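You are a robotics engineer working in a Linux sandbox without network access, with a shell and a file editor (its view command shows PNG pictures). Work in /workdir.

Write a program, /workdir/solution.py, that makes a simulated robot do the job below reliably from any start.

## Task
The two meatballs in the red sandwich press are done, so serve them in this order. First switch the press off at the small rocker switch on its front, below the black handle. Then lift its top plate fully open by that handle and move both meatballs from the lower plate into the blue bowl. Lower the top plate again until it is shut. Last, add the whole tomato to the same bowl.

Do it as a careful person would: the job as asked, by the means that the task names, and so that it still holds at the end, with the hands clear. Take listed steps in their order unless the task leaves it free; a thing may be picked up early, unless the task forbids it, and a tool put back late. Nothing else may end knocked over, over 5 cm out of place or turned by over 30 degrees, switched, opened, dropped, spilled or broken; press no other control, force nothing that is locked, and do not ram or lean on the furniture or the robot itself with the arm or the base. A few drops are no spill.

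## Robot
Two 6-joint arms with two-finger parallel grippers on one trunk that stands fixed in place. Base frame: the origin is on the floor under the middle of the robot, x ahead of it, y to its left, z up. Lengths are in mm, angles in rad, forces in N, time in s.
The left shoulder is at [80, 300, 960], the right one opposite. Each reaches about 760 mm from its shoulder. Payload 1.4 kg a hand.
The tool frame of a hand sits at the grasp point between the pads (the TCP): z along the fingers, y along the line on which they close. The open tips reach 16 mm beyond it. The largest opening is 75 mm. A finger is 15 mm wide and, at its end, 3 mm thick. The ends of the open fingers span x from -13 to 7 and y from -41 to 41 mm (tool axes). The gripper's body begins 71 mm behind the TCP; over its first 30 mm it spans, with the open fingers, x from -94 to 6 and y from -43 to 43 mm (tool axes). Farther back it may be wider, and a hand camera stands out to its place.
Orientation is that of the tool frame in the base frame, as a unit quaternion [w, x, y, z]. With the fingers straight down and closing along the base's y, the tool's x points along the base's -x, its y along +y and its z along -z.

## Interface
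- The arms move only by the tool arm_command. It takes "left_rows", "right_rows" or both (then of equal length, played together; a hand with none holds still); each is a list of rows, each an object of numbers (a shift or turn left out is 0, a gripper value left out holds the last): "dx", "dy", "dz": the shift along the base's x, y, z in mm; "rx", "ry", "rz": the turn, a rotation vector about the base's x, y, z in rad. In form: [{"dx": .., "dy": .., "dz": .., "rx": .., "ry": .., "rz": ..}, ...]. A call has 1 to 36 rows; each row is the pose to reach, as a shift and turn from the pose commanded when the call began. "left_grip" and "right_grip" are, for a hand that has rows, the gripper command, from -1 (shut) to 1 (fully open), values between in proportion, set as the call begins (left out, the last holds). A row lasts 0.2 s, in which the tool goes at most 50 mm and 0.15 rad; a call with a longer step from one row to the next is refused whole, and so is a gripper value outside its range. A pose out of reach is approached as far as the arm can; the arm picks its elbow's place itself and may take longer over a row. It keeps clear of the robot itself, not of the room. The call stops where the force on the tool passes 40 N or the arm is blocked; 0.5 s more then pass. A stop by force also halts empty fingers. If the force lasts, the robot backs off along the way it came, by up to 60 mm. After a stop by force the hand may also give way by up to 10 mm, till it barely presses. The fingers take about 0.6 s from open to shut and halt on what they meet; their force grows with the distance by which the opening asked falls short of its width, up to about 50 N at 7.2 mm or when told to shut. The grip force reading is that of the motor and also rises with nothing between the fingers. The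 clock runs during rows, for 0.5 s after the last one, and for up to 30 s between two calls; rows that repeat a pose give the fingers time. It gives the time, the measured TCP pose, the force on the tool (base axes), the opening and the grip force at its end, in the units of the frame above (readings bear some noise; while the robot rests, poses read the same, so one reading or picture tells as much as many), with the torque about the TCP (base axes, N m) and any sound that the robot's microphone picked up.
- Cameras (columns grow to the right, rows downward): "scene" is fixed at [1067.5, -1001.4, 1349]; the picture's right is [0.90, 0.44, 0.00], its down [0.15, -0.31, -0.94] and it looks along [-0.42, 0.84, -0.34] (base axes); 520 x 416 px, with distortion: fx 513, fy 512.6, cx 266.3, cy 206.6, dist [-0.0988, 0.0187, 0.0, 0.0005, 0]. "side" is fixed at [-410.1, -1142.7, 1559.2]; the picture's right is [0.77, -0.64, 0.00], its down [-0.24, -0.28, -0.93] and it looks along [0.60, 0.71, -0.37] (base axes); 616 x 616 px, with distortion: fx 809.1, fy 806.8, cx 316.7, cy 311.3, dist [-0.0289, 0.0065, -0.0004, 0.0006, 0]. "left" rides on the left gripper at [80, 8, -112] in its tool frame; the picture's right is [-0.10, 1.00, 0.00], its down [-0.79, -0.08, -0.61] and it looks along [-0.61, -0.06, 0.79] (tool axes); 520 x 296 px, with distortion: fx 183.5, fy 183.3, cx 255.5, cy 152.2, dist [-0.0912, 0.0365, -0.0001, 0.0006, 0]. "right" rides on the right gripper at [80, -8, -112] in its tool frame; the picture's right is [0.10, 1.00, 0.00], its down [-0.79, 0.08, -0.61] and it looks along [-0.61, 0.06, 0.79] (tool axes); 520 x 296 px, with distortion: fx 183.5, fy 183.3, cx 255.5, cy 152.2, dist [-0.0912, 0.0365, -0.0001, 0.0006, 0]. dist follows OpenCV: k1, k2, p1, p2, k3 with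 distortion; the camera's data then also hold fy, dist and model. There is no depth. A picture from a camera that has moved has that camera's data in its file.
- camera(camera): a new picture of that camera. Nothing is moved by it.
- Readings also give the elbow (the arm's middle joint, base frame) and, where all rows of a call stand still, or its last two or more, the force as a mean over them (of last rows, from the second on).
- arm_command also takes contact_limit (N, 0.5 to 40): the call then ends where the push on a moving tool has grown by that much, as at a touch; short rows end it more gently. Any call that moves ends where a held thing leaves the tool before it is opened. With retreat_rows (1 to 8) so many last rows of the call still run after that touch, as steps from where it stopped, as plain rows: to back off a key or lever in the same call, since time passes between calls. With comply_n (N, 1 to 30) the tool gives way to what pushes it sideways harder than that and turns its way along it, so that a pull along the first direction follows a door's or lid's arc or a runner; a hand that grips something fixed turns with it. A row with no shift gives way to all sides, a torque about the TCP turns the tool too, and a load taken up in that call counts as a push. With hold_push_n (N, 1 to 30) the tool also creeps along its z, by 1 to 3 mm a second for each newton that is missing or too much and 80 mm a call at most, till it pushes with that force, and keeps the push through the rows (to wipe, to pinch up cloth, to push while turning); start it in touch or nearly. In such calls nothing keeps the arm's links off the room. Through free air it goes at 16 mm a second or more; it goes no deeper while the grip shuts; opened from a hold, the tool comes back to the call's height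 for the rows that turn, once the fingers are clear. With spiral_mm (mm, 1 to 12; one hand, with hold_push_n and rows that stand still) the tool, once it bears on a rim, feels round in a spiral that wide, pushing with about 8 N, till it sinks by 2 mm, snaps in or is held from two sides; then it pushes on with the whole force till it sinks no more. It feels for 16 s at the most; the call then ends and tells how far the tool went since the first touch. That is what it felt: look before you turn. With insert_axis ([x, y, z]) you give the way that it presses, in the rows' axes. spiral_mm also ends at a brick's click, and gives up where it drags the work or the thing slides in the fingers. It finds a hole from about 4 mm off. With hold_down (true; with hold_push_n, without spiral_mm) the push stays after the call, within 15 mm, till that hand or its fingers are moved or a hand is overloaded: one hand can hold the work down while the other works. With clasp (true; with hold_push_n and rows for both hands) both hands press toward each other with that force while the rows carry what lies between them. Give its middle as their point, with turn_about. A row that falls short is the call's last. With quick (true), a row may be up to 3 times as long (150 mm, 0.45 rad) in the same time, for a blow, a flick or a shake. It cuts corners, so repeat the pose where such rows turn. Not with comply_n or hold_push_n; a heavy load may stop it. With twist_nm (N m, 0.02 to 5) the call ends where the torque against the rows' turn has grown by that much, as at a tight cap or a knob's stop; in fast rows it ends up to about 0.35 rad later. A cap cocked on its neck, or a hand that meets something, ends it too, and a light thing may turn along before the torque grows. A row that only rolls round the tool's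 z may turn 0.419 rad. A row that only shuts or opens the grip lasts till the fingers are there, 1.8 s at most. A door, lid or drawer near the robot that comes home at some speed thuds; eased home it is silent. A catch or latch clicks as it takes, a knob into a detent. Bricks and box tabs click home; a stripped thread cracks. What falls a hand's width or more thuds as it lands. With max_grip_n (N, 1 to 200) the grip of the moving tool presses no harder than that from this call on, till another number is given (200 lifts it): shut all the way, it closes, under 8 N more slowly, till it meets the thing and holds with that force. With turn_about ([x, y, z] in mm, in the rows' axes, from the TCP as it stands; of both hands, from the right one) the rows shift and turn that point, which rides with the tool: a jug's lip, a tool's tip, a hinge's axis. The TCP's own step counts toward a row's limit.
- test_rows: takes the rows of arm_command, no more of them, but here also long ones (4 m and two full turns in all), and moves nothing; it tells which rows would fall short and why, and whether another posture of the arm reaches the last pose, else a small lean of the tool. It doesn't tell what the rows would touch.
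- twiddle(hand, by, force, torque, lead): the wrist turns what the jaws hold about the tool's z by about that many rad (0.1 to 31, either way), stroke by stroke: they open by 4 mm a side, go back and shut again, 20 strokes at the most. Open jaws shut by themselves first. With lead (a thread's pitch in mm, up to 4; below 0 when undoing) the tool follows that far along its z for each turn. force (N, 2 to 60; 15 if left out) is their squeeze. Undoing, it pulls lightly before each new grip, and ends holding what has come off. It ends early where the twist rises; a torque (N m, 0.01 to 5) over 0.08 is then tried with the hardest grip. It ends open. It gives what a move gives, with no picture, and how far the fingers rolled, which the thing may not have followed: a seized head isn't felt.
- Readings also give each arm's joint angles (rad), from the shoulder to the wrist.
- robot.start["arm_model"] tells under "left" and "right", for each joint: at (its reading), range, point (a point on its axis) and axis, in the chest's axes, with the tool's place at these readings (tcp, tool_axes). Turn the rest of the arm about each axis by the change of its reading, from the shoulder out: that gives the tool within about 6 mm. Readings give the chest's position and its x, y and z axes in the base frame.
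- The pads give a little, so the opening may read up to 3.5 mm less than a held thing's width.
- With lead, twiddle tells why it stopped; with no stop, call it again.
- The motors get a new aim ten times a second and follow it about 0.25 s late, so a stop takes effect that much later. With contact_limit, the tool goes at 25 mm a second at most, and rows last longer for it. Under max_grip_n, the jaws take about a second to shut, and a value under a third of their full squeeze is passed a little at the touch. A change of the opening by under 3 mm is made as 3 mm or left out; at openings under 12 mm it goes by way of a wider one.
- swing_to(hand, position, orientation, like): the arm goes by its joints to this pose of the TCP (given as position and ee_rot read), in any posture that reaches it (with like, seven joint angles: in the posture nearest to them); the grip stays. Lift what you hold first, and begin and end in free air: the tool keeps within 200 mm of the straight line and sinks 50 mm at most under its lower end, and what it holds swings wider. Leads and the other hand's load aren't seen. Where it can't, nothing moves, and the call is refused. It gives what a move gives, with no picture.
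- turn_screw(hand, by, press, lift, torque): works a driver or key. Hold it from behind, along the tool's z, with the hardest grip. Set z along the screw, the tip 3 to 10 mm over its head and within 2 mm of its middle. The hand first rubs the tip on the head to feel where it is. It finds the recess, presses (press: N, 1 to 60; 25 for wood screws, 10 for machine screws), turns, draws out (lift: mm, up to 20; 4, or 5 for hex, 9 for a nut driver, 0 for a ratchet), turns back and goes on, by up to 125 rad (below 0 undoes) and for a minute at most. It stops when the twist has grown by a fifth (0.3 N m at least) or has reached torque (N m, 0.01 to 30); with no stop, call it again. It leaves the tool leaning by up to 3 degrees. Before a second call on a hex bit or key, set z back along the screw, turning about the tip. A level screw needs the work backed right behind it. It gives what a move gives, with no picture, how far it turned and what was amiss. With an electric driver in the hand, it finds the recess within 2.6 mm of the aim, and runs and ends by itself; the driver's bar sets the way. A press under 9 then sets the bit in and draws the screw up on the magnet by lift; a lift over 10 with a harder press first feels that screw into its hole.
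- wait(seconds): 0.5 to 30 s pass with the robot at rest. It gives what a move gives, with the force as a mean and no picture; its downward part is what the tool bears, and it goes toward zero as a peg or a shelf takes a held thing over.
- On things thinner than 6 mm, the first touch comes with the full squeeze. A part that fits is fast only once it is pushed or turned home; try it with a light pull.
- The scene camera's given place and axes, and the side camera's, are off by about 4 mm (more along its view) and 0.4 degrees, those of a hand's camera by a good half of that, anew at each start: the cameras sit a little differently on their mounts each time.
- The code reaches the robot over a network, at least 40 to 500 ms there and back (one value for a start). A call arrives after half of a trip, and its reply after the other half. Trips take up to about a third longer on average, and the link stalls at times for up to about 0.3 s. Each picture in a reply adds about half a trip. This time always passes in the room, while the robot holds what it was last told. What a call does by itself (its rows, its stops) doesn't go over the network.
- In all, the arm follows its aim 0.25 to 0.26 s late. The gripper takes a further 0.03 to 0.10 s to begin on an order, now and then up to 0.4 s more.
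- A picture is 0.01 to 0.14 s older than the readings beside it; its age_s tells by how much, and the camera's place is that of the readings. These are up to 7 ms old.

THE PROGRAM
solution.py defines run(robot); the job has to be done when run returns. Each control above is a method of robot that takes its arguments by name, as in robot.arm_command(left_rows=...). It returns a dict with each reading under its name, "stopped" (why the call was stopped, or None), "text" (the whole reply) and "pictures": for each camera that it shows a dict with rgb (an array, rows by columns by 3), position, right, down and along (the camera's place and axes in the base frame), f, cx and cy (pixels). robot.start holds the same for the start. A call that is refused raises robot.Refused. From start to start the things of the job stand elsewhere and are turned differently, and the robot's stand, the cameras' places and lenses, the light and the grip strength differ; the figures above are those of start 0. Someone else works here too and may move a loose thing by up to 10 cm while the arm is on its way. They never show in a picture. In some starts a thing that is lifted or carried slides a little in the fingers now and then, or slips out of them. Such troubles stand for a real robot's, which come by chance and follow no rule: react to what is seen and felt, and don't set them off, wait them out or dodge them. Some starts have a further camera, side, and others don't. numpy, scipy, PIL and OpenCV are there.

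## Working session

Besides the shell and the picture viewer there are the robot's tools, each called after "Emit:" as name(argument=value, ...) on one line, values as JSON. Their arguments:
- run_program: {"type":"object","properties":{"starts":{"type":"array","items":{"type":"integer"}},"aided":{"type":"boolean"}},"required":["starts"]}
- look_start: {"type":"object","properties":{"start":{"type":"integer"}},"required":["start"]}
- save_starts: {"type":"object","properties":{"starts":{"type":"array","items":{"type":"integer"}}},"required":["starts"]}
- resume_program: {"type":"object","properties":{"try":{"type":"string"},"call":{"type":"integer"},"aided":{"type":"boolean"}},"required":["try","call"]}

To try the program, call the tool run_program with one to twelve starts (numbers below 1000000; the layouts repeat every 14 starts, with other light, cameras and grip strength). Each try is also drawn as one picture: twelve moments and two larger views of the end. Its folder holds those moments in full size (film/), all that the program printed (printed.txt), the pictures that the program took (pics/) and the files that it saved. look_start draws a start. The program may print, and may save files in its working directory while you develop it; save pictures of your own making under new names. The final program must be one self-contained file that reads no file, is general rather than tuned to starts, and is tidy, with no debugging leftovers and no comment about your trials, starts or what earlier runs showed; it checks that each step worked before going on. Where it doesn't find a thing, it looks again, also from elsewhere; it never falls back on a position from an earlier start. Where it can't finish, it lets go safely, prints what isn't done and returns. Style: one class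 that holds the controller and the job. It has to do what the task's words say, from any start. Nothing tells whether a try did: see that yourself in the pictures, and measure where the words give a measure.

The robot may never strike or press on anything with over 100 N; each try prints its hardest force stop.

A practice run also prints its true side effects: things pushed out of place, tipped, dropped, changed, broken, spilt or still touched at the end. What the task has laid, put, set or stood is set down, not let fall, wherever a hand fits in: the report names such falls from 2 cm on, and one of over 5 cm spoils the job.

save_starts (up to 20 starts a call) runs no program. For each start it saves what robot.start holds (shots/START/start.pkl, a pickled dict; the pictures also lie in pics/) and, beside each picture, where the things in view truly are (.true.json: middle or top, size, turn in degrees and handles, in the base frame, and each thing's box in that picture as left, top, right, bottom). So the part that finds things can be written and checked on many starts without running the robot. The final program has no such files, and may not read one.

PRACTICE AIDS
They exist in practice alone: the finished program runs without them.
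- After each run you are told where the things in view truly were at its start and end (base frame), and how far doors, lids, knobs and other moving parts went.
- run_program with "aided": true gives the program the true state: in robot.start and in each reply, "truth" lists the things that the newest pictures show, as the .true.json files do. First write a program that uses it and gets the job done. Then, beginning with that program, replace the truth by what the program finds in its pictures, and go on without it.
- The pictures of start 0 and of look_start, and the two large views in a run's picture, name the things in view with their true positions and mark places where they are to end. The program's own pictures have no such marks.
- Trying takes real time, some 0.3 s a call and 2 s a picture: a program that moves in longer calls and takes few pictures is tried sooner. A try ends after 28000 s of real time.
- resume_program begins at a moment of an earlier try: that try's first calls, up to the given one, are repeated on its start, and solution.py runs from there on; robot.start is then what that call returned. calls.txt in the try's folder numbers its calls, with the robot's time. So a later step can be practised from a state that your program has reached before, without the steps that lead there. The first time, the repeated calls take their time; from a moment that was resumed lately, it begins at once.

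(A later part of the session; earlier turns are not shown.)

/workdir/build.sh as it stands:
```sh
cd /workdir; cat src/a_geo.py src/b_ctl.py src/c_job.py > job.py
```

```bash
cd /workdir; sed -n 420,580p src/b_ctl.py
```

```text
        steps = np.r_[0, np.cumsum(np.convolve(np.ones(int(along[-1]) + 1), np.ones(2 + (along[-1] > 4))))]
        rows = np.column_stack([np.interp(steps / steps[-1] * along[-1], along, column) for column in path.T])
        heading = rows[1:] - rows[np.maximum(np.arange(1, len(rows)) - 4, 0)]
        aims = rows[1:] - self.state[ERROR[hand]] + FRICTION * np.tanh(heading / 0.002)
        if not self.on_handle(hand):
            aims += np.clip(self.extra_lag(hand), -SAG, SAG)
        for part in np.array_split(aims, -(-len(aims) // 36)):
            if self.command(hand, part, **options):
                return self.reading["stopped"]
        return None

    def command(self, hand, aims, **options):
        """One call that aims the joints at each of these readings in turn. Returns why it stopped, if it did."""
        arm = self.arms[hand]
        start, tools = tool_pose(arm, self.aims[hand]), tool_pose(arm, aims)
        rows = np.column_stack([tools[:, :3, 3] - start[:3, 3], turn_between(start, tools)])
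        rows = [dict(zip(("dx", "dy", "dz", "rx", "ry", "rz"), row)) for row in rows.tolist()]
        self.take_in(hand, self.robot.arm_command(**{f"{hand}_rows": rows}, **options))
        self.aims[hand] = self.angles[hand] if self.reading["stopped"] else aims[-1]
        return self.reading["stopped"]

    def take_in(self, hand, reading):
        """Notes a reading. The more the arm has moved, the less is known of its errors."""
        angles = np.array(reading[f"{hand}_joint angles"])[JOINTS]
        self.doubt(ERROR[hand], 0.001 + 0.007 * np.sqrt(np.abs(angles - self.angles[hand]).max()))
        self.reading, self.angles[hand] = reading, angles

    def grip(self, hand, width, force=200, rows=3):
        """Sets the fingers' opening, with the arm at rest."""
        self.command(hand, np.tile(self.aims[hand], (rows, 1)), max_grip_n=force,
                     **{f"{hand}_grip": float(np.clip(2 * width / WIDEST - 1, -1, 1))})

    def release(self, hand, width):
        """Lets go of what a hand holds. The robot then aims the arm where it stands."""
        self.grip(hand, width)
        self.aims[hand] = self.angles[hand]
        if self.on_handle(hand):
            self.lid_aim = None
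        else:
            self.held = None

    def nudge(self, hand, shift):
        """Shifts the hand's aim a little, whatever it is touching."""
        arm = self.arms[hand]
        self.command(hand, inverse(arm, frame(at=[shift]) @ tool_pose(arm, self.aims[hand]))[0])

    def line_to(self, hand, tool, pace=12):
        """Moves the hand straight to a pose. Returns whether it could."""
        start, shares = self.tool(hand), np.linspace(0, 1, 12)[:, None]
        path, possible = self.solve(hand, frame(turn(shares * turn_between(start, tool)) @ start[:3, :3],
                                                start[:3, 3] + shares * (tool - start)[:3, 3]))
        return possible[-1] and not self.follow(hand, path, pace)

    def travel(self, hand, tool, pace=36):
        """Moves the hand to a pose, around whatever is in the way. Returns whether it could."""
        goal, possible = self.solve(hand, tool)
        self.aims[hand] = self.aims[hand] - self.extra_lag(hand)  # in free air it is an offset of the aims
        return possible and not self.follow(hand, self.route(hand, goal, self.width(hand)), pace)

    def park(self, hand):
        """Takes the hand out of the way, high and near its shoulder."""
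        shoulder = self.arms[hand]["point"][1]
        yaw = 0.4 * np.sign(shoulder[1])
        self.travel(hand, frame(aim(yaw, 1.2, 0), shoulder + spin(UP, yaw) @ (290, 0, 30)))

    def work_with(self, hand):
        if self.on_handle(hand):
            self.leave_handle()
        if hand != self.hand and not self.on_handle(self.hand):
            self.park(self.hand)
        self.hand = hand

    def look_at(self, hand, target, extent=60.0, steep=0.0):
        """Takes a picture of a place from a new, free viewpoint that has the press in sight too."""
        heading, count = self.heading_to(hand, target), 8000
        axes = aim(*self.random.uniform((heading - 0.6, 0.5, -1.8), (heading + 0.6, 1.7, 1.8), (count, 3)).T)
        offsets = self.random.uniform((-160, -170, 30 + extent), (70, 170, 110 + 2 * extent), (count, 3))
        tools = holding(axes, target, offsets)
        joints, possible = self.solve(hand, tools, 0.1)
        possible &= tools[:, 2, 3] > self.state[2] + (110 if self.press_found else 230)
        tools, joints = tools[possible][:1000], joints[possible][:1000]
        picture, cameras = self.robot.start["pictures"][hand], tools @ self.mounts[hand]
        covered = self.gripper_mask(picture, hand, self.width(hand))
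        score = steep * unit(cameras[:, :3, 3] - target)[:, 2] - 0.2 * np.abs(joints - self.joints(hand)).max(1)
        score -= 2 * self.stretch(hand, tools)
        for weight, points in ((4, target + grid(*[(-extent, 0, extent)] * 2, [0])),
                               (self.press_found, apply(self.press(), grid((-150, 0, 150), (-150, 0, 100), (10, 110))))):
            pixels = project(picture, apply(np.linalg.inv(cameras), points))
            score += weight * (~pick_pixels(covered, pixels, True)).mean(1)
        best = np.argsort(-score)[:150]
        for tool in tools[best][self.room(hand, joints[best], WIDEST) > 45][:1]:
            self.travel(hand, tool)
        return self.look(hand)

    # ---- Finding things ----

    def find_press(self):
        """Finds the press, moving the arms out of the cameras' way and looking round if need be."""
        self.press_found = False
        for attempt in range(6):
            if any(self.search_press(self.look(camera)) for camera in self.fixed_cameras):
                return
            for hand in HANDS:
                if attempt == 0:
                    self.line_to(hand, frame(at=100 * UP) @ self.tool(hand), 30)
                    continue
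                target = (self.random.uniform(450, 650), self.arms[hand]["point"][0, 1] / 5, USUAL_TABLE)
                if self.search_press(self.look_at(hand, np.array(target), 130)):
                    return
                self.park(hand)
        raise RuntimeError("the sandwich press was not found")

    def check_press(self):
        """Measures the lid's angle afresh, and looks for the press again if it is not where it was."""
        for camera in self.fixed_cameras:
            view, cov = self.look(camera), self.cov.copy()
            cov[LID_ANGLE], cov[:, LID_ANGLE] = 0, 0
            cov[LID_ANGLE, LID_ANGLE] = 0.1 ** 2
            fits = [self.fit_press(view, np.where(np.arange(STATES) == LID_ANGLE, angle, self.state), cov)
                    for angle in np.linspace(SHUT, OPEN, 9)]
            state, cov, matches, share = max(fits, key=lambda fit: fit[2] * fit[3])
            if matches >= 60 and share >= 0.6:
                self.state, self.cov = state, cov
                self.notice_moves(view)
                return
        self.find_press()

    def find(self, name):
        """Finds a thing and makes sure of it from near by, with the hand at work. Returns that picture."""
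        located, self.mistakes = name in self.things, []
        for attempt in range(12):
            located = located or any(self.spot_anywhere(self.look(camera), name) for camera in self.fixed_cameras)
            if not located or attempt % 4 == 3:
                target = np.array([*self.random.uniform((400, -300), (750, 300)), self.state[2]])
                located = self.spot_anywhere(self.look_at(self.hand, target, 130, steep=1), name) or located
            if not located and attempt % 2 == 0 or name not in self.things:
                continue
            target = self.things[name]
            view = self.look_at(self.hand, target, 60 + 5 * attempt, steep=1 + 2 * self.in_bowl(target))
            located = self.confirm(view, name) or self.spot_near(view, name)
            if not located:
                self.mistakes.append(target)
            elif norm(self.things[name] - target) < 25:
                self.mistakes = []
                return view
        raise RuntimeError(f"the {kind_of(name)} was not found")

    def survey(self):
        self.find_press()
        views = [self.look(camera) for camera in self.fixed_cameras]
        for name in ("bowl", "tomato"):
            any(self.spot_anywhere(view, name) for view in views)
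        self.look_at("right", apply(self.press(), (80, -100, 40)), 110)
        for name in ("bowl", "tomato"):
            self.find(name)
```

```bash
cd /workdir; cat src/c_job.py; cat dev/wrap.py dev/ed.py; ls runs | tail -20
```

```text
    # ---- The switch ----

    def leading_tip(self, axes):
        """The point of the shut fingertips that is nearest the press's front, in the tool frame."""
        corners = grid((-8, 7), (-3, 3), [0])
        weights = np.exp(self.press()[:3, 1] @ axes @ corners.T)
        return weights @ corners / weights.sum(-1, keepdims=True) + (0, 0, 16)

    def switch_pose(self, axes, gap):
        """The pose(s) with the fingertips this far before the rocker: level with it when near, above it when far."""
        level = min(gap, 14)
        point = apply(self.press(), ROCKER + (0, -level, 0)) - (gap - level) * axes[..., 2]
        return holding(axes, point, self.leading_tip(axes))

    def plan_switch(self):
        """The tool axes that meet the rocker as squarely as the things around it allow."""
        square = (self.state[3] + np.pi / 2, 0, 0)

        def merit(options):
            poses = [self.switch_pose(aim(*(options + square).T), gap) for gap in (0, 14, 40, 70)]
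            room = np.min([self.room_at("right", pose, 0, ("base", "rocker")) for pose in poses], 0)
            return 0.5 * np.minimum(room, 14) - 4 * options[:, 0] ** 2 - 6 * options[:, 1] ** 2

        option, best = self.search((-0.8, 0.25, -2), (0.8, 1.05, 2), merit)
        if best < -5:
            raise RuntimeError("there is no way to the switch")
        return aim(*(option + square))

    def lamp_lit(self):
        """Whether the pilot lamp beside the switch shines, from a picture that has it in plain sight."""
        for attempt in range(6):
            view = self.look_at("right", apply(self.press(), LAMP), 30) if attempt else self.look("right")
            camera = np.linalg.inv(self.press()) @ self.camera_pose(view, self.state)
            patch = LAMP + grid(np.arange(-4, 4.1, 0.5), [0], np.arange(-4, 4.1, 0.5))
            eye, pixels = camera[:3, 3], project(view, within(camera, patch))
            hidden = pick_pixels(view["robot"] | self.things_mask(view, self.things), pixels, True).any()
            handle = [part for name, part in press_parts(self.state[LID_ANGLE]).items() if "handle" in name]
            hidden |= any(ray_gap(part, eye, unit(patch - eye), 0, norm(patch - eye)).min() < 0 for part in handle)
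            if view["aligned"] and not hidden and unit(LAMP - eye)[1] > 0.4:
                return pick_pixels(view["rgb"].min(2), pixels, 0).max() > 150
        raise RuntimeError("the lamp of the press can't be seen")

    def press_rocker(self, axes, height):
        """Brings the fingertips onto the rocker, this much above the usual place, and presses till it clicks."""
        for gap in (30, 14, 8):
            view = self.look("right")
            if gap > 14 and (self.notice_moves(view) or not view["aligned"]):
                return
            self.line_to("right", frame(at=height * UP) @ self.switch_pose(axes, gap))
        tip, resting, pressed = self.leading_tip(axes), self.aims["right"], 0
        for _ in range(25):
            aside, gap, rise = ROCKER + height * UP - within(self.press(), apply(self.tool("right"), tip))
            if "click" in self.reading.get("heard", "") or gap < -9.5 or pressed > 30:
                break
            if np.hypot(aside, rise) < 2.3:
                inward = 2.5
            elif rise > 0 and gap < 3:
                inward = 1  # tips that slide down the rocker are led back up while they press
            else:
                inward = np.clip(gap - 5, -4, 2.5)  # others are lined up in front of it first
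            self.nudge("right", self.press()[:3, :3] @ np.clip((aside, inward, rise), -4, 4))
            pressed += inward
        self.command("right", np.linspace(self.aims["right"], resting, 4)[1:])
        self.line_to("right", self.switch_pose(axes, 14))

    def switch_off(self):
        for height in (0, -1.2, 1.5, -2.5, 0, 3, -4):
            axes = self.plan_switch()
            self.grip("right", 0, 20)
            if self.travel("right", self.switch_pose(axes, 70)):
                self.press_rocker(axes, height)
            self.line_to("right", self.switch_pose(axes, 70))
            self.check_press()
            if not self.lamp_lit():
                return
        raise RuntimeError("the lamp of the press is still lit")

    # ---- The lid ----

    def handle_pose(self, plan, angle, depth):
        """The pose(s) of the left hand at a lid angle, with the bar this deep between the fingers."""
        along, yaw, roll, pitch_shut, pitch_open = np.asarray(plan).T
        pitch = pitch_shut + (pitch_open - pitch_shut) * angle / OPEN
        axes = self.press()[:3, :3] @ spin((-1, 0, 0), pitch) @ aim(np.pi / 2 + yaw, 0, roll)
        bar = apply(self.press() @ lid_pose(angle), BAR) + np.multiply.outer(along, self.press()[:3, 0])
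        return holding(axes, bar, (-8, 0, -depth))

    def plan_lid(self):
        """Where and how to hold the bar so that it turns in the fingers as little as the reach allows."""
        plans = grid((-60, -30, 0, 30), *(np.radians(degrees) for degrees in (
            (-24, -16, -8, 0, 8, 16, 24), (-90, 90), np.arange(0, 51, 5), np.arange(-10, 61, 5))))
        poses = [(angle, 12) for angle in np.linspace(SHUT - 0.04, OPEN + 0.04, 7)] + [(SHUT, -45), (OPEN, -45)]
        for angle, depth in poses:
            plans = plans[self.solve("left", self.handle_pose(plans, angle, depth), 0.1)[1]]
        plans = plans[np.argsort(plans[:, 3] - plans[:, 4] + 2 * plans[:, 1] ** 2)]
        for batch in np.array_split(plans, len(plans) // 60 + 1):
            for angle, depth in poses:
                joints = self.solve("left", self.handle_pose(batch, angle, depth))[0]
                batch = batch[self.room("left", joints, BAR_OPENING, lid_angle=angle) > 6]
            if len(batch):
                return batch[0]
        raise RuntimeError("the handle is out of reach")

    def take_handle(self, plan, depth):
        """Grips the bar with the left hand. Returns whether it has it."""
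        self.grip("left", BAR_OPENING)
        if not self.travel("left", self.handle_pose(plan, self.state[LID_ANGLE], -45)):
            return False
        for step in (-18, depth):
            if not (self.look("left")["aligned"]
                    and self.line_to("left", self.handle_pose(plan, self.state[LID_ANGLE], step))):
                return False
        self.grip("left", 30)
        self.grip("left", 0, 15, 4)
        self.lid_aim = self.state[LID_ANGLE]
        return self.has_handle()

    def has_handle(self):
        return abs(self.width("left") - 2 * BAR_RADIUS) < 7

    def swing_lid(self, plan, depth, goal, pace):
        """Takes the bar along its arc to a lid angle, and sees where the lid is. Returns whether it is still held."""
        tools = [self.handle_pose(plan, angle, depth) for angle in np.linspace(self.lid_aim, goal, 10)]
        stopped = self.follow("left", self.solve("left", np.array(tools))[0], pace)
        bars = np.array([within(self.press(), apply(self.tool("left"), (-8, 0, -depth - 4))), BAR]) - HINGE
        now, shut = np.arctan2(bars[:, 2], -bars[:, 1])
        self.lid_aim, self.state[LID_ANGLE] = goal, np.clip(now - shut, SHUT, OPEN)
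        self.doubt(LID_ANGLE, 0.05)
        self.look(self.fixed_cameras[0])
        return not stopped and self.has_handle()

    def leave_handle(self):
        """Opens the left hand and draws it straight back from the bar."""
        self.release("left", BAR_OPENING)
        self.line_to("left", self.tool("left") @ frame(at=(0, 0, -65)))
        self.grip("left", WIDEST)

    def see_lid(self):
        """Lets go of the handle and measures the lid's angle, from afar and from near by."""
        self.leave_handle()
        self.check_press()
        self.look_at("left", apply(self.press() @ lid_pose(self.state[LID_ANGLE]), (0, -100, 90)), 130)
        return self.state[LID_ANGLE]

    def lead_lid(self, depth, stages):
        """Takes the handle and leads the lid through stages (degrees, pace). Returns the plan if it still has it."""
        plan, way = self.plan_lid(), np.sign(stages[-1][0] - stages[0][0])
        self.look_at("left", apply(self.press() @ lid_pose(self.state[LID_ANGLE]), BAR), 100)
        if not self.take_handle(plan, depth):
            return None
        for degrees, pace in stages:
            angle = np.radians(degrees)
            if way * (angle - self.lid_aim) > 0 and not self.swing_lid(plan, depth, angle, pace):
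                return None
        return plan

    def open_lid(self):
        """Eases the lid onto its stop and keeps hold of it, since letting go jolts the press and its load."""
        self.work_with("left")
        for _ in range(4):
            plan = self.lead_lid(10, ((25, 14), (55, 14), (86, 14), (94, 6), (98, 2.5)))
            for _ in range(0 if plan is None else 9):
                short = OPEN - self.state[LID_ANGLE]
                if short < np.radians(0.4):
                    return
                if not self.swing_lid(plan, 10, self.lid_aim + np.clip(0.8 * short, 0.008, 0.025), 1.5):
                    break
            if self.see_lid() > OPEN - np.radians(1.5):
                return
        raise RuntimeError("the top plate did not open fully")

    def shut_lid(self):
        self.work_with("left")
        for _ in range(4):
            self.lead_lid(4, ((75, 14), (45, 14), (14, 14), (6, 6), (-2, 2.5)))
            if self.see_lid() < SHUT + np.radians(1.2):
                return
        raise RuntimeError("the top plate did not shut")

    # ---- The food ----

    @staticmethod
    def backed(tools, distance):
        """Tool pose(s) drawn back along the fingers and upward."""
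        return frame(at=distance * unit(UP - tools[..., :3, 2])) @ tools

    def within_reach(self, tool, give):
        """The pose, drawn back along the fingers by up to this much if the arm can't take it."""
        tools = tool @ frame(at=np.linspace(0, -give, 7)[:, None] * UP)
        return tools[self.solve(self.hand, tools)[1].argmax()]

    def step_to(self, tool, pace):
        """Moves the hand at work a short way, and back at once if it meets something. Returns whether it got there."""
        before = self.aims[self.hand]
        if self.line_to(self.hand, tool, pace) and norm((self.tool(self.hand) - tool)[:3, 3]) < 15:
            return True
        self.command(self.hand, np.linspace(self.aims[self.hand], before, 4)[1:])
        return False

    def approach(self, goal, name, backs, give):
        """Comes up to a pose step by step, looking before each. The pose goes with the named thing, if any.
        Returns False if the way is barred, if that thing is not seen, or if something has moved or slipped."""
        planned, hold, shift = self.things.get(name), self.hold, np.zeros(3)
        if not self.travel(self.hand, self.backed(goal, backs[0])):
            return False
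        for back in (*backs[1:], 0, 0, 0):
            if self.held and not self.has_held():
                return False
            view, sunk = self.look(self.hand), 0
            if self.held:
                self.see_held(view)
                sunk = max(goal[2, :3] @ (hold - self.hold), 0)
            if name:
                seen = self.confirm(view, name)
                shift = self.things[name] - planned
                if norm(shift) > 15 or not seen and (back == backs[1] or self.gone(view, name)):
                    return False
            if back and self.notice_moves(view):
                return False
            end = self.within_reach(frame(at=shift + sunk * UP) @ goal, give)
            if (np.abs(within(self.tool(self.hand), end[:3, 3])) < (3.5, 4, 4.5)).all():
                break
            if not self.step_to(self.backed(end, back), 12 if back else 5):
                if back:
                    return False
                goal = self.backed(goal, 4)  # it touches down early
        return True

    def has_held(self):
        return abs(self.width(self.hand) - 2 * size_of(self.held)[0]) < 10

    def held_place(self):
        return apply(self.tool(self.hand), self.hold)

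    def fall(self):
        """How far the held thing is above where it would come to rest."""
        place = self.held_place()
        return place[2] - self.resting_height(self.held, place[None], self.bearers(self.held))[0]

    def rise(self):
        """Draws the hand back and up from where it has been working."""
        tool = self.tool(self.hand)
        for distance in (70, 40, 20):
            if self.solve(self.hand, self.backed(tool, distance))[1]:
                self.line_to(self.hand, self.backed(tool, distance))
                return

    def plan_pick(self, hand, name):
        """The pose that takes a thing from as steeply above as there is room for, or None."""
        opening, _, offset = GRASPS[kind_of(name)]
        ahead = (self.heading_to(hand, self.things[name]), 0, 0)

        def tools_of(options):
            return holding(aim(*(options + ahead).T), self.things[name], offset)

        def merit(options):
            tools = tools_of(options)
            room = np.min([self.room_at(hand, self.backed(tools, back), opening, [name]) - 0.05 * back
                           for back in (0, 30, 75)], 0)
            return (np.minimum(room, 4) + 0.1 * np.minimum(room, 12) - 12 * np.abs(tools[:, 2, 1])
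                    - 8 * self.stretch(hand, tools) ** 2 - (options - (0, 1.15, 0)) ** 2 @ (0.5, 2, 0.3))

        option, best = self.search((-1.2, 0.3, -1.8), (1.2, np.pi / 2, 1.8), merit)
        return tools_of(option) if best > (-3 if hand == "right" and name in MEATBALLS else -8) else None

    def pick(self, name):
        """Takes a thing in the right hand, or in the left if only that reaches it. Returns whether it is held."""
        opening, force, _ = GRASPS[kind_of(name)]
        for hand in ("right", "left"):
            goal = self.plan_pick(hand, name)
            if goal is not None:
                break
        else:
            raise RuntimeError(f"the {kind_of(name)} is out of reach")
        self.work_with(hand)
        self.grip(hand, opening)
        if self.approach(goal, name, (75, 40, 16), 4):
            self.held, self.taken_from = name, self.things[name]
            self.hold = within(self.tool(hand), self.things[name]) * (1, 0, 1)
            self.grip(hand, 0, force, 8)
            if not self.has_held():
                self.release(hand, opening)
        self.rise()
        if self.held:
            self.see_held(self.look(hand))
        return self.held is not None

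    def plan_place(self, middle, reach):
        """The pose that sets the held thing down near a point, as low as the hand gets there, or None."""
        ahead, width = (self.heading_to(self.hand, middle), 0, 0), self.width(self.hand) + 8
        lowest = self.resting_height(self.held, middle[None])[0]

        def tools_of(options):
            places = middle + options[:, 3:] * (1, 1, 0) / np.maximum(norm(options[:, 3:5]) / reach, 1)[:, None]
            places[:, 2] = self.resting_height(self.held, places, self.served()) + options[:, 5]
            return holding(aim(*(options[:, :3] + ahead).T), places, self.hold), places[:, 2] - lowest

        def merit(options):
            tools, drop = tools_of(options)
            room = np.min([self.room_at(self.hand, self.backed(tools, back), width, ["held"] * (back < 12) + self.served())
                           for back in (0, 12, 30, 60)], 0)
            return (20 * np.minimum(room - 4, 0) + 0.3 * np.minimum(room, 10) - 0.7 * drop - 0.6 * options[:, 5]
                    - 15 * np.abs(tools[:, 2, 1]) - 60 * self.stretch(self.hand, tools) ** 2
                    - (options[:, :3] - (0, 1.1, 0)) ** 2 @ (1, 2, 1))

        option, best = self.search((-1, 0.2, -1.6, -reach, -reach, 1), (1, np.pi / 2, 1.6, reach, reach, 45), merit)
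        return tools_of(option[None])[0][0] if best > (-75 if self.hand == "right" else -25) else None

    def put(self, goal, name=None):
        """Takes the held thing to a pose and lets go. Returns whether the hand is empty, also if by a slip."""
        arrived = self.approach(goal, name, (60, 25, 10), 12) and self.fall() < 44
        self.things[self.held] = self.held_place()
        if not arrived:
            self.grip(self.hand, 0, GRASPS[kind_of(self.held)][1], 6)
        if arrived or not self.has_held():
            self.release(self.hand, min(self.width(self.hand) + 10, WIDEST) if arrived else WIDEST)
        self.rise()
        return self.held is None

    def handover_place(self):
        """A free place on the lower plate, as near as may be to the right arm."""
        places = apply(self.press(), grid(np.arange(-100, 101, 10), (-85, -65), [PLATE_TOP + BALL]))
        for other in set(self.things) - {self.held}:
            places = places[norm(places - self.things[other]) > 65]
        return places[norm(places - self.arms["right"]["point"][0]).argmin()]

    def deliver(self):
        """Sets the held thing down in the bowl. A left hand that can't get there leaves it for the right one."""
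        for _ in range(5):
            goal, name = self.plan_place(self.things["bowl"], 47 - size_of(self.held)[0]), "bowl"
            if goal is None and self.hand == "left" and self.held in MEATBALLS:
                goal, name = self.plan_place(self.handover_place(), 1), None
            if goal is None:
                raise RuntimeError("the bowl is out of reach")
            if self.put(goal, name):
                return
            self.find("bowl")
        raise RuntimeError("the hand did not get to the bowl")

    def find_meatballs(self):
        """Finds both meatballs afresh: in the bowl, on the plate, or wherever else they have got to."""
        last = [self.things.pop(name) for name in MEATBALLS if name in self.things]
        plate = apply(self.press(), (0, -30, PLATE_TOP))
        for site in ["bowl"] * any(map(self.in_bowl, last)) + ["plate", "bowl", "plate"]:
            view = self.find("bowl") if site == "bowl" else self.look_at("right", plate, 110, steep=1)
            around, reach = (self.things["bowl"], 42) if site == "bowl" else (plate, 170)
            if all(name in self.things or self.spot(view, name, self.resting_places(name, around, reach))
                   for name in MEATBALLS):
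                return
        for name in MEATBALLS:
            if name not in self.things:
                self.find(name)

    def serve_meatballs(self):
        for _ in range(10):
            self.work_with("right")
            self.grip("right", WIDEST)
            self.find_meatballs()
            waiting = [name for name in MEATBALLS if name not in self.served()]
            if not waiting:
                return
            if self.pick(min(waiting, key=lambda name: norm(self.things[name] - self.things["bowl"]))):
                if len(waiting) == 1:
                    self.give_up_handle()
                self.deliver()
        raise RuntimeError("the meatballs could not be moved")

    def serve_tomato(self):
        for _ in range(7):
            self.work_with("right")
            self.find("bowl")
            self.find("tomato")
            if "tomato" in self.served():
                return
            if self.pick("tomato"):
                self.deliver()
        raise RuntimeError("the tomato could not be moved")

    # ---- The job ----

    def let_go(self):
        """Ends safely: what the hands hold is lowered and let go of, and they are taken out of the way."""
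        for step in (self.set_down, self.give_up_handle, lambda: self.park(self.hand)):
            try:
                step()
            except (RuntimeError, self.robot.Refused) as trouble:
                print(f"While letting go: {trouble}.")

    def set_down(self):
        """Puts a held thing back where it was taken from, or else lowers it where the hand is."""
        goal = self.held and self.plan_place(self.taken_from, 1)
        if self.held and (goal is None or not self.put(goal)):
            self.line_to(self.hand, frame(at=-self.fall() * UP) @ self.tool(self.hand), 6)
            self.release(self.hand, WIDEST)
            self.rise()

    def give_up_handle(self):
        if self.on_handle("left"):
            self.leave_handle()
            self.park("left")

    def serve(self):
        steps = [("find the press, the bowl and the tomato", self.survey),
                 ("switch the press off", self.switch_off),
                 ("open the top plate", self.open_lid),
                 ("move the meatballs into the bowl", self.serve_meatballs),
                 ("shut the top plate", self.shut_lid),
                 ("add the tomato to the bowl", self.serve_tomato),
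                 ("take the hand clear", lambda: self.park(self.hand))]
        for number, (_, step) in enumerate(steps):
            try:
                step()
            except (RuntimeError, self.robot.Refused) as trouble:
                self.let_go()
                print(f"Stopped: {trouble}. Not done: {'; '.join(words for words, _ in steps[number:])}.")
                return
        print("The meatballs and the tomato are in the bowl; the press is off and shut.")


def run(robot):
    Server(robot).serve()
import sys,pickle,time,traceback,re
sys.path.insert(0,'/workdir')
import numpy as np, cv2, job
from job import *
np.set_printoptions(precision=1,suppress=True,linewidth=200)
LOG=[];VIEWS=[];LAST=[None]
_fe=job.fit_edges
def fe(*a,**k):
    r=_fe(*a,**k)
    if len(r[0])==4: LAST[0]=r[0][3],r[2],r[3]
    return r
job.fit_edges=fe
class Spy:
    def __init__(s,r): s.r=r; s.start=r.start; s.Refused=r.Refused; LOG.append(('start',{},r.start)); s.truth={}; s.note(r.start); s.npic=0
    def note(s,o):
        s.now=o.get('truth',[])
        for t in s.now: s.truth[t['name']]=t
    def __getattr__(s,name):
        def f(**k):
            o=getattr(s.r,name)(**k); LOG.append((name,k,o)); s.note(o)
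            if name!='camera':
                h='left' if 'left_rows' in k else 'right'
                extra=[l for l in o['text'].split('\n') if not re.match(r'(clock|left|right|chest|stops so)',l)]
                print(f"[{len(LOG)-1}] t={o['clock']} {h} n={len(k.get(h+'_rows',[]))} p={np.array(o[h+'_position'])} F={np.array(o[h+'_contact_force'])} w={o[h+'_grip_width']} f={o[h+'_finger_force']}",*extra, o['stopped'] or '')
            return o
        return f
def true_press(truth):
    t=truth.get('sandwich press')
    return None if t is None else frame(spin(UP,np.radians(t['yaw'])),[*t['centre'][:2],t['foot_top_z'][0]])
class Dbg(Server):
    def fit_press(s,*a,**k):
        r=super().fit_press(*a,**k); s.fits=getattr(s,'fits',[])+[(int(r[2]),round(float(r[3]),2))]; return r
    def look(s,cam):
        s.fits=[]; before=s.state.copy(); cov=s.cov.copy(); t=time.process_time()
        T0=np.linalg.inv(s.press())@s.tool(cam) if cam in HANDS else None
        v=super().look(cam); v['n']=len(LOG)-1
        VIEWS.append(dict(n=v['n'],name=cam,before=before,cov=cov,state=s.state.copy(),things=dict(s.things),held=s.held,hold=s.hold,hand=s.hand,spreads=dict(s.spreads),angles=dict(s.angles),reading={k:x for k,x in s.reading.items() if k!='pictures'},aligned=v['aligned']))
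        msg=f"[{v['n']}] look {cam} {s.fits} lid={np.degrees(s.state[4]):.1f}"
        tr=s.robot.truth
        if 'sandwich press plate' in tr: msg+=f" (true {tr['sandwich press plate']['now']}, sw {tr.get('sandwich press switch',{}).get('now')})"
        if cam in HANDS:
            T=np.linalg.inv(s.press())@s.tool(cam)
            msg+=f" tool@press {T[:3,3]} jump {T[:3,3]-T0[:3,3]} {np.degrees(turn_between(T0,T))} mount {s.state[MOUNT[cam]]}"
        print(msg,f'cpu {time.process_time()-t:.1f}')
        return v
    def spot(s,view,name,places):
        LAST[0]=None; s.how='spot'; ok=super().spot(view,name,places); s.how=''
        if LAST[0] is None: print('    spot',name,view['name'],len(places),'nothing')
        return ok
    def gone(s,view,name):
        r=super().gone(view,name)
        if r: print('    GONE',name)
        return r
    def measure(s,view,name,place,spread):
        ok=super().measure(view,name,place,spread); P=true_press(s.robot.truth); msg=''
        if ok:
            c=s.things[name]; msg=f'@press {within(s.press(),c)}'
            cand=[t for t in s.robot.now if name.split()[0] in t['name']]
            if cand and P is not None:
                e=[within(s.press(),c)-within(P,np.array(t['centre'])) for t in cand]; msg+=f' err {min(e,key=norm)}'
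        print('   ',getattr(s,'how','') or 'confirm',name,view['name'],msg or 'FAILED',f'r{LAST[0][0]:+.1f} {LAST[0][1]} {LAST[0][2]:.2f}'); return ok
    def see_held(s,view):
        h=s.hold; super().see_held(view); print('    held',h,'->',s.hold,LAST[0][1:])
    def plan_pick(s,hand,name):
        a=super().plan_pick(hand,name); print('PLAN pick',hand,name,None if a is None else f'z {a[:3,2]*100} y {a[:3,1]*100}'); return a
    def plan_place(s,m,r):
        p=super().plan_place(m,r); print('PLAN place',None if p is None else f'z {p[:3,2]*100} y {p[:3,1]*100} at {apply(p,s.hold)-m} hold {s.hold}'); return p
    def plan_switch(s):
        a=super().plan_switch(); b=s.press()[:3,:3].T@a; print('PLAN switch z',b[:,2]*100,'y',b[:,1]*100); return a
    def search(s,*a):
        t=time.process_time(); r=super().search(*a); print('   search merit',round(r[1],1),f'cpu {time.process_time()-t:.1f}'); return r
    def command(s,hand,aims,**k):
        r=super().command(hand,aims,**k)
        if hand=='right' and s.press_found and s.width('right')<3:
            T=s.tool('right'); d=within(s.press(),apply(T,s.leading_tip(T[:3,:3])))-ROCKER
            if norm(d)<40: print('      lead-rocker',d,'sw',s.robot.truth.get('sandwich press switch',{}).get('now'))
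        return r
    def lamp_lit(s):
        r=super().lamp_lit(); print('LAMP',r,'sw',s.robot.truth.get('sandwich press switch',{}).get('now')); return r
    def let_go(s):
        traceback.print_exc(file=sys.stdout); super().let_go()
def main(robot,fn=None):
    import builtins,io,contextlib
    buf=open('debug.txt','w',buffering=1)
    with contextlib.redirect_stdout(buf):
        try:
            j=Dbg(Spy(robot)); (fn or Dbg.serve)(j)
        except Exception: traceback.print_exc(file=sys.stdout)
        finally: finish()
    buf.close()
    lines=open('debug.txt').read().split('\n')
    print('\n'.join(l[:200] for l in lines[-4:]), 'calls',len(LOG))
def finish():
    pickle.dump(LOG,open('log.pkl','wb')); pickle.dump(VIEWS,open('views.pkl','wb'))
A,B,C='/workdir/src/a_geo.py','/workdir/src/b_ctl.py','/workdir/src/c_job.py'
def sub(f,a,b):
    s=open(f).read(); assert s.count(a)==1,(a,s.count(a)); open(f,'w').write(s.replace(a,b))
023_start21
023_start3
024_start21
024_start23
024_start28
024_start30
024_start31
024_start33
024_start34
024_start35
024_start36
024_start40
024_start41
024_start42
025_start37
025_start38
025_start39
025_start43
025_start44
025_start46
```

```bash
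cd /workdir; sh build.sh; cp job.py solution.py; cp -r src src_v5; cat dev/aims.py; cat dev/dbg.sh; cat dev/summ.py; cat dev/hts.py
```

```text
from ov import *
np.set_printoptions(precision=3,suppress=True,linewidth=200)
L,V=load('/workdir/runs/'+sys.argv[1]); arms={h:arm_of(L[0][2],h) for h in HANDS}
cmd={h:arms[h]['tool'].copy() for h in HANDS}; w={h:75 for h in HANDS}; held={h:False for h in HANDS}
for i,(n,k,o) in enumerate(L):
    if n=='arm_command':
        h='left' if 'left_rows' in k else 'right'
        r=np.array(list(k[h+'_rows'][-1].values()))
        cmd[h]=frame(turn(r[3:])@cmd[h][:3,:3],cmd[h][:3,3]+r[:3]); q=np.array(o[h+'_joint angles'])[JOINTS]
        g=k.get(h+'_grip')
        if o['stopped'] or (g is not None and g>-1 and held[h]): cmd[h]=tool_pose(arms[h],q)
        if g is not None: held[h]= g==-1 and o[h+'_grip_width']>5
        if int(sys.argv[2])<=i<=int(sys.argv[3]): print(i,'aim',inverse(arms[h],cmd[h])[0],cmd[h][:3,3].round(1),'lag',inverse(arms[h],cmd[h])[0]-q,o[h+'_position'],o[h+'_ft_torque'])
    elif n=='camera' and int(sys.argv[2])<=i<=int(sys.argv[3]) and k['camera'] in HANDS:
        print(i,'   q',V[i]['angles'][k['camera']],'err',np.degrees(V[i]['state'][ERROR[k['camera']]]).round(1))
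# dbg.sh run from to
awk -v a=$2 -v b=$3 '/^\[[0-9]+\]/{n=substr($1,2)+0} n>=a&&n<=b' /workdir/runs/$1/debug.txt | sed 's/ mount.*//; s/(true/(/; s/ lid=[^)]*)//' | cut -c1-170
from ov import *
import glob
# summ.py run... : events of a run from the truth
def short(n): return n.split()[-1]
for pat in sys.argv[1:]:
  for d in sorted(glob.glob('/workdir/runs/'+pat+'*'),key=lambda x:(x.split('_start')[0],int(x.split('_start')[1].split('_')[0]))):
    L,V=load(d); dbg=open(d+'/debug.txt').read().split('\n')
    print('==',os.path.basename(d),'calls',len(L),'side' if 'side' in L[0][2]['pictures'] else '', dbg[-2][:110])
    last={}; w={h:75 for h in HANDS}; prevballs=[]; rel=None
    for i,(n,k,o) in enumerate(L):
        tr=o.get('truth',[])
        balls=[np.array(t['centre']) for t in tr if t['name']=='meatball']
        for t in tr:
            nm=short(t['name']); c=np.array(t['centre'])
            if nm in('bowl','press','tomato'):
                held=i in V and V[i]['held']=='tomato' or w['right']>55 and w['right']<69
                if nm in last and norm(c-last[nm])>2.5 and not(nm=='tomato' and held): print(f'   [{i}] {nm} moved {c-last[nm]} tilt {t["tilt"]}')
                if nm not in last or norm(c-last[nm])>2.5: last[nm]=c
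        if n=='arm_command':
            h='left' if 'left_rows' in k else 'right'
            if o.get('stopped'): print(f'   [{i}] STOP',o['stopped'])
            if o.get('heard'): print(f'   [{i}] heard',o['heard']) if o['heard'].strip()!='click' else None
            g=k.get(h+'_grip')
            pv=max([x for x in V if x<i],default=0); held=V[pv]['held'] if pv else None
            if g is not None and g>-1 and held and o[h+'_grip_width']>w[h]+3 and i-pv<=2:
                tp=np.array(o[h+'_position']); c=[np.array(t['centre']) for t in L[pv][2].get('truth',[]) if short(t['name'])==kind_of(held)]
                if c:
                    c=min(c,key=lambda x:norm(x-tp)); j,_=restore(L,V[pv])
                    from wrap import true_press
                    P=[true_press({t['name']:t for t in L[q][2]['truth']}) for q in range(pv,-1,-1) if any(t['name']=='sandwich press' for t in L[q][2].get('truth',[]))][0]
                    th=within(j.tool(h),apply(j.press(),within(P,c)))
                    print(f'   [{i}] release {held} rel bowl {(c-last["bowl"])[:2]} h {c[2]-740:.0f} pitch {np.degrees(np.arcsin(-j.tool(h)[2,2])):.0f} hold {j.hold.round()} true {th.round()}')
            w[h]=o[h+'_grip_width']
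    print('   plans',sum('PLAN pick' in l for l in dbg),sum('PLAN place' in l for l in dbg),'switch',sum('PLAN switch' in l for l in dbg),'unaligned',sum(not v['aligned'] for v in V.values())-1,'bowl',last.get('bowl'))
from ov import *
import glob,re
# hts.py run: planned, estimated and true height of the held thing at each look of a placing
for pat in sys.argv[1:]:
  for d in sorted(glob.glob('/workdir/runs/'+pat+'*'),key=lambda x:(x.split('_start')[0],int(x.split('_start')[1].split('_')[0]))):
    L,V=load(d); lines=open(d+'/debug.txt').read().split('\n'); print('==',os.path.basename(d)); out=''
    for l in lines:
        if l.startswith('PLAN place z'):
            if out: print(out)
            m=re.search(r'z \[(.*?)\].*at \[(.*?)\]',l); at=np.array(m.group(2).split(),float); z=np.array(m.group(1).split(),float)
            out=f'  plan h {28+at[2]:.0f} xy {at[:2].round()} p{np.degrees(np.arcsin(-z[2]/100)):.0f}:'
        m=re.match(r'\[(\d+)\] look right',l)
        if m and out:
            v=V[int(m.group(1))]
            if v['held']:
                j,_=restore(L,v); e=apply(j.tool('right'),j.hold)-j.things['bowl']+28*UP
                tr=L[v['n']][2]['truth']; b=[np.array(t['centre']) for t in tr if 'bowl' in t['name']]; c=[np.array(t['centre']) for t in tr if t['name']==kind_of(v['held'])]
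                if b and c:
                    c=min(c,key=lambda x:norm(x-j.tool('right')[:3,3]))-b[0]+28*UP
                    out+=f' {e[2]:.0f}/{c[2]:.0f}'; last=f' dxy {(e-c)[:2].round()}'
            elif out: print(out+last); out=''
```

Emit:
run_program(starts=[103,113])

```text
start 103: the program ran to its end; ended at 330 s after 220 calls; force stops 0; side effects: none; picture: runs/026_start103/film.png
truly, at the start (base frame, mm): sandwich press switch middle [530.0, 2.0, 767.0], turned to 7.0 degrees (shut -7.0, open 7.0); sandwich press plate middle [564.0, 160.0, 853.0], turned to 8.2 degrees (shut 0.0, open 100.0); meatball middle [571.0, 51.0, 815.0], turned 142.0 degrees; blue rice bowl middle [597.0, -164.0, 768.0], turned 101.0 degrees; meatball middle [514.0, 158.0, 815.0], turned 55.0 degrees; tomato middle [424.0, -104.0, 766.0], turned -14.0 degrees; sandwich press middle [579.0, 171.0, 774.0], turned -55.0 degrees; sandwich press cord middle [707.0, 331.0, 775.0]; sandwich press plug middle [800.0, 350.0, 754.0], turned -90.0 degrees
truly, at the end (base frame, mm): sandwich press switch middle [530.0, 2.0, 768.0], turned to -7.0 degrees (shut -7.0, open 7.0); sandwich press plate middle [561.0, 157.0, 833.0], turned to -0.0 degrees (shut 0.0, open 100.0); meatball middle [612.0, -171.0, 761.0], turned 129.0 degrees; blue rice bowl middle [596.0, -164.0, 768.0], turned 101.0 degrees; meatball middle [578.0, -168.0, 761.0], turned 11.0 degrees; tomato middle [603.0, -150.0, 797.0], turned -24.0 degrees; sandwich press middle [579.0, 171.0, 774.0], turned -55.0 degrees; sandwich press cord middle [707.0, 331.0, 775.0]
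truly, parts that move: sandwich press switch turns from -7 (shut) to 7 (open) degrees: 7 at the start, -7 to 7 on the way, -7 at the end; sandwich press plate turns from 0 (shut) to 100 (open) degrees: 8.2 at the start, -0 to 100 on the way, -0 at the end
The meatballs and the tomato are in the bowl; the press is off and shut.

start 113: the program ran to its end; ended at 374 s after 198 calls; force stops 0; side effects: meatball was let fall 2 cm into its place; picture: runs/026_start113/film.png
truly, at the start (base frame, mm): sandwich press switch middle [580.0, -48.0, 767.0], turned to 7.0 degrees (shut -7.0, open 7.0); sandwich press plate middle [614.0, 110.0, 854.0], turned to 8.6 degrees (shut 0.0, open 100.0); meatball middle [645.0, 6.0, 815.0], turned 73.0 degrees; blue rice bowl middle [779.0, -182.0, 768.0], turned -90.0 degrees; meatball middle [546.0, 136.0, 815.0], turned -87.0 degrees; tomato middle [526.0, -210.0, 766.0], turned -122.0 degrees; sandwich press middle [629.0, 121.0, 774.0], turned -55.0 degrees; sandwich press cord middle [757.0, 281.0, 775.0]
truly, at the end (base frame, mm): sandwich press switch middle [580.0, -48.0, 768.0], turned to -7.0 degrees (shut -7.0, open 7.0); sandwich press plate middle [611.0, 107.0, 833.0], turned to -0.0 degrees (shut 0.0, open 100.0); meatball middle [761.0, -182.0, 761.0], turned 58.0 degrees; blue rice bowl middle [779.0, -182.0, 768.0], turned -90.0 degrees; tomato middle [789.0, -196.0, 799.0], turned -129.0 degrees
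truly, parts that move: sandwich press switch turns from -7 (shut) to 7 (open) degrees: 7 at the start, -7 to 7 on the way, -7 at the end; sandwich press plate turns from 0 (shut) to 100 (open) degrees: 8.6 at the start, -0 to 100 on the way, -0 at the end
The meatballs and the tomato are in the bowl; the press is off and shut.
```

View /workdir/runs/026_start113/film.png

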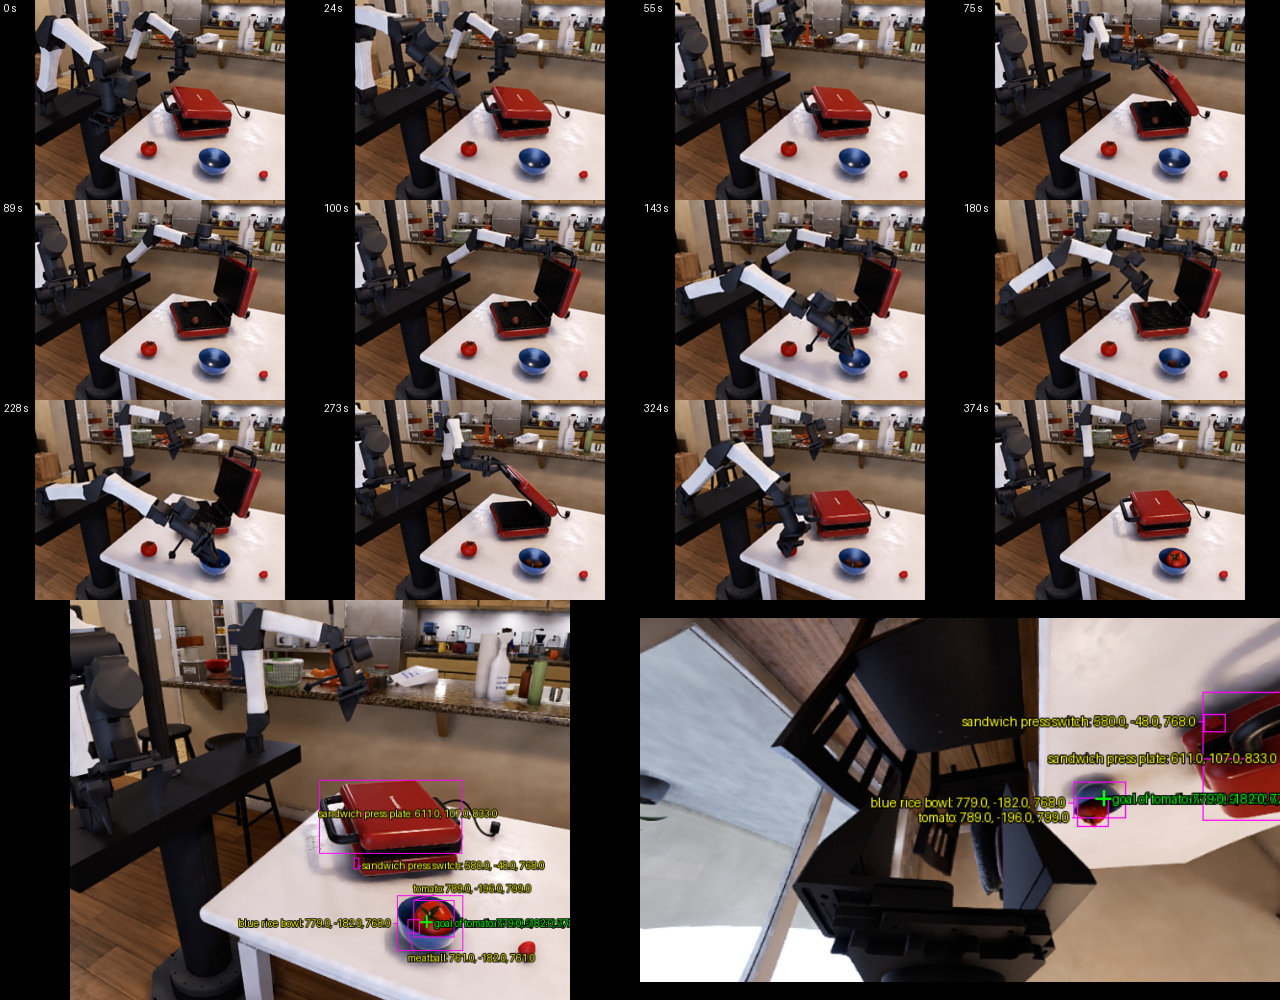

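```bash
cd /workdir/dev; grep -n "PLAN place" ../runs/025_start37/debug.txt; python3 hts.py 025_start37
```

```text
137:PLAN place z [ 86.7   3.9 -49.7] y [-4.4 99.9  0.1] at [ 9.   0.6 12.9] hold [-1.   0.   7.1]
152:PLAN place z [ 88.8  -3.1 -45.8] y [ 5.9 99.7  4.7] at [14.6  3.5 14.8] hold [-0.1 -0.   7.7]
216:PLAN place z [ 85.1   2.9 -52.4] y [-3.7 99.9 -0.4] at [21.9  0.5  9. ] hold [-2.3  0.   7.3]
232:PLAN place z [ 80.3  38.8 -45.3] y [-44.6  89.5  -2.4] at [13.8  0.8 19.7] hold [-2.2  0.   7.3]
333:PLAN place z [ 62.4  15.2 -76.6] y [-23.7  97.2   0. ] at [ 0.3 -1.2 34.9] hold [-4.3  0.  -0.3]
349:PLAN place z [ 86.6  18.3 -46.5] y [-20.6  97.8  -0. ] at [ 0.7  0.1 35. ] hold [-2.9 -0.  -0.8]
== 025_start37
  plan h 41 xy [9. 1.] p30: 100/103 281/285 272/275
  plan h 43 xy [15.  4.] p27: 110/109 71/71 59/58 53/53 53/54 dxy [-2.  0.]
  plan h 37 xy [22.  0.] p32: 95/92 251/251 235/234
  plan h 48 xy [14.  1.] p27: 95/94 68/69 57/58 50/50 dxy [-0. -0.]
  plan h 63 xy [ 0. -1.] p50: 120/122 258/259 194/193
  plan h 63 xy [1. 0.] p28: 120/122 93/95 80/81 68/68 dxy [-7.  1.]
```

```bash
cd /workdir/dev; sed -n 150,185p ../runs/025_start37/debug.txt | sed 's/ mount.*//; s/(true/(/; s/ lid=[^)]*)//' | cut -c1-170; grep -n "PLAN place" -A3 ../runs/025_start37/debug.txt | grep -o "\[[0-9]*\] t" | head -20
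```

```text
    confirm bowl right @press [302.7 -61.3  25.8] err [ 0.9  1.1 -2.2] r-0.4 31 1.00
   search merit -29.0 cpu 1.4
PLAN place z [ 88.8  -3.1 -45.8] y [ 5.9 99.7  4.7] at [14.6  3.5 14.8] hold [-0.1 -0.   7.7]
[97] t=151.6 right n=14 p=[ 729.1 -155.1  856.9] F=[4.4 2.2 1. ] w=31.2 f=3.2 
[98] look right [(54, 0.76)] tool@press [286.1 -77.6 110.6] jump [0.2 0.9 0.6] [ 0.   0.1 -0. ]
    held [-0.1 -0.   7.7] -> [-0.2 -0.   7.7] (np.int64(22), np.float64(0.9166666666666666))
    confirm bowl right @press [302.1 -59.1  26.8] err [ 0.3  3.3 -1.2] r-0.1 30 0.97
[99] t=154.1 right n=8 p=[ 747.3 -151.3  818.9] F=[-9.1 -1.9  1.6] w=31.2 f=3.7 
[100] t=155.6 right n=0 p=[ 747.5 -151.3  818.8] F=[-8.8 -2.2  1.4] w=31.2 f=3.1 
[101] look right [(47, 0.81)] tool@press [290.8 -59.   72.9] jump [-2.7  1.7 -0.9] [-0.1 -0.   0.3]
    held [-0.2 -0.   7.7] -> [-0.2 -0.   7.7] (np.int64(8), np.float64(0.4444444444444444))
    confirm bowl right @press [302.2 -59.2  26. ] err [ 0.4  3.2 -2. ] r+0.0 15 0.52
[102] t=157.8 right n=7 p=[ 755.9 -158.   805.5] F=[-8.4 -1.4  2.3] w=31.2 f=2.9 
[103] t=159.4 right n=0 p=[ 756.  -158.1  805.6] F=[-8.8 -2.   1.2] w=31.2 f=3.6 
[104] look right [(44, 0.85)] tool@press [301.3 -55.6  60.2] jump [0.9 0.8 1.3] [ 0.2  0.  -0. ]
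    held [-0.2 -0.   7.7] -> [-0.2 -0.   7.7] (np.int64(5), np.float64(0.45454545454545453))
    confirm bowl right @press [303.4 -58.5  27.6] err [ 1.6  3.9 -0.4] r-0.1 20 0.71
[105] t=161.6 right n=7 p=[ 762.2 -158.4  801.6] F=[-6.1 -1.2  1.5] w=31.2 f=3.0 
[106] t=163.2 right n=0 p=[ 762.2 -158.5  801.6] F=[-6.1 -0.7  1.5] w=31.2 f=3.4 
[107] look right [(40, 0.75)] tool@press [305.6 -50.1  55.7] jump [ 0.2  0.9 -0.2] [-0.  0.  0.]
    held [-0.2 -0.   7.7] -> [-0.2 -0.   7.7] (np.int64(0), np.float64(0.0))
    confirm bowl right @press [302.8 -58.   27.9] err [ 1.   4.4 -0.1] r-0.1 24 0.86
[108] t=164.6 right n=3 p=[ 763.6 -157.9  802.6] F=[-2.  -0.5  1.6] w=31.2 f=3.3 
[109] t=166.1 right n=0 p=[ 763.5 -158.   802.4] F=[-2.   0.   1.4] w=31.2 f=3.1 
[110] look right [(41, 0.73)] tool@press [306.  -48.8  56.6] jump [0.9 0.5 0.3] [ 0.  0. -0.]
    held [-0.2 -0.   7.7] -> [-0.2 -0.   7.7] (np.int64(0), np.float64(0.0))
    confirm bowl right @press [302.9 -57.8  27.7] err [ 1.1  4.6 -0.3] r-0.0 28 1.00
[111] t=167.7 right n=4 p=[ 765.8 -157.9  804.3] F=[-8.2 -1.4  2.1] w=31.2 f=3.3 
[112] t=169.0 right n=3 p=[ 765.8 -157.6  804.5] F=[-7.4 -1.4  1.4] w=41.2 f=0.1 
[113] t=172.6 right n=15 p=[ 727.3 -158.6  849.9] F=[ 9.1  2.4 -1.9] w=41.2 f=0.0 
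[114] t=174.0 right n=3 p=[ 727.1 -158.5  849.8] F=[ 7.9  1.5 -1.4] w=75.0 f=0.2 
[115] t=178.6 right n=20 p=[ 712.4 -151.3  965.3] F=[ 0.   0.5 -2.4] w=75.0 f=0.1 
[116] look right [(73, 0.87)] tool@press [278.4 -93.2 215.6] jump [ 6.1 -3.  -0.3] [-0.  -0.1 -0.5]
    confirm bowl right @press [303.3 -59.6  24.6] err [ 1.5  2.8 -3.4] r-0.1 38 1.00
    spot meatball 1 right @press [296.6 -61.9  18.9] err [ 1.5  3.1 -0.1] r+1.6 48 1.00
    spot meatball 2 right 485 nothing
[89] t
[97] t
[137] t
[146] t
[216] t
[225] t
```

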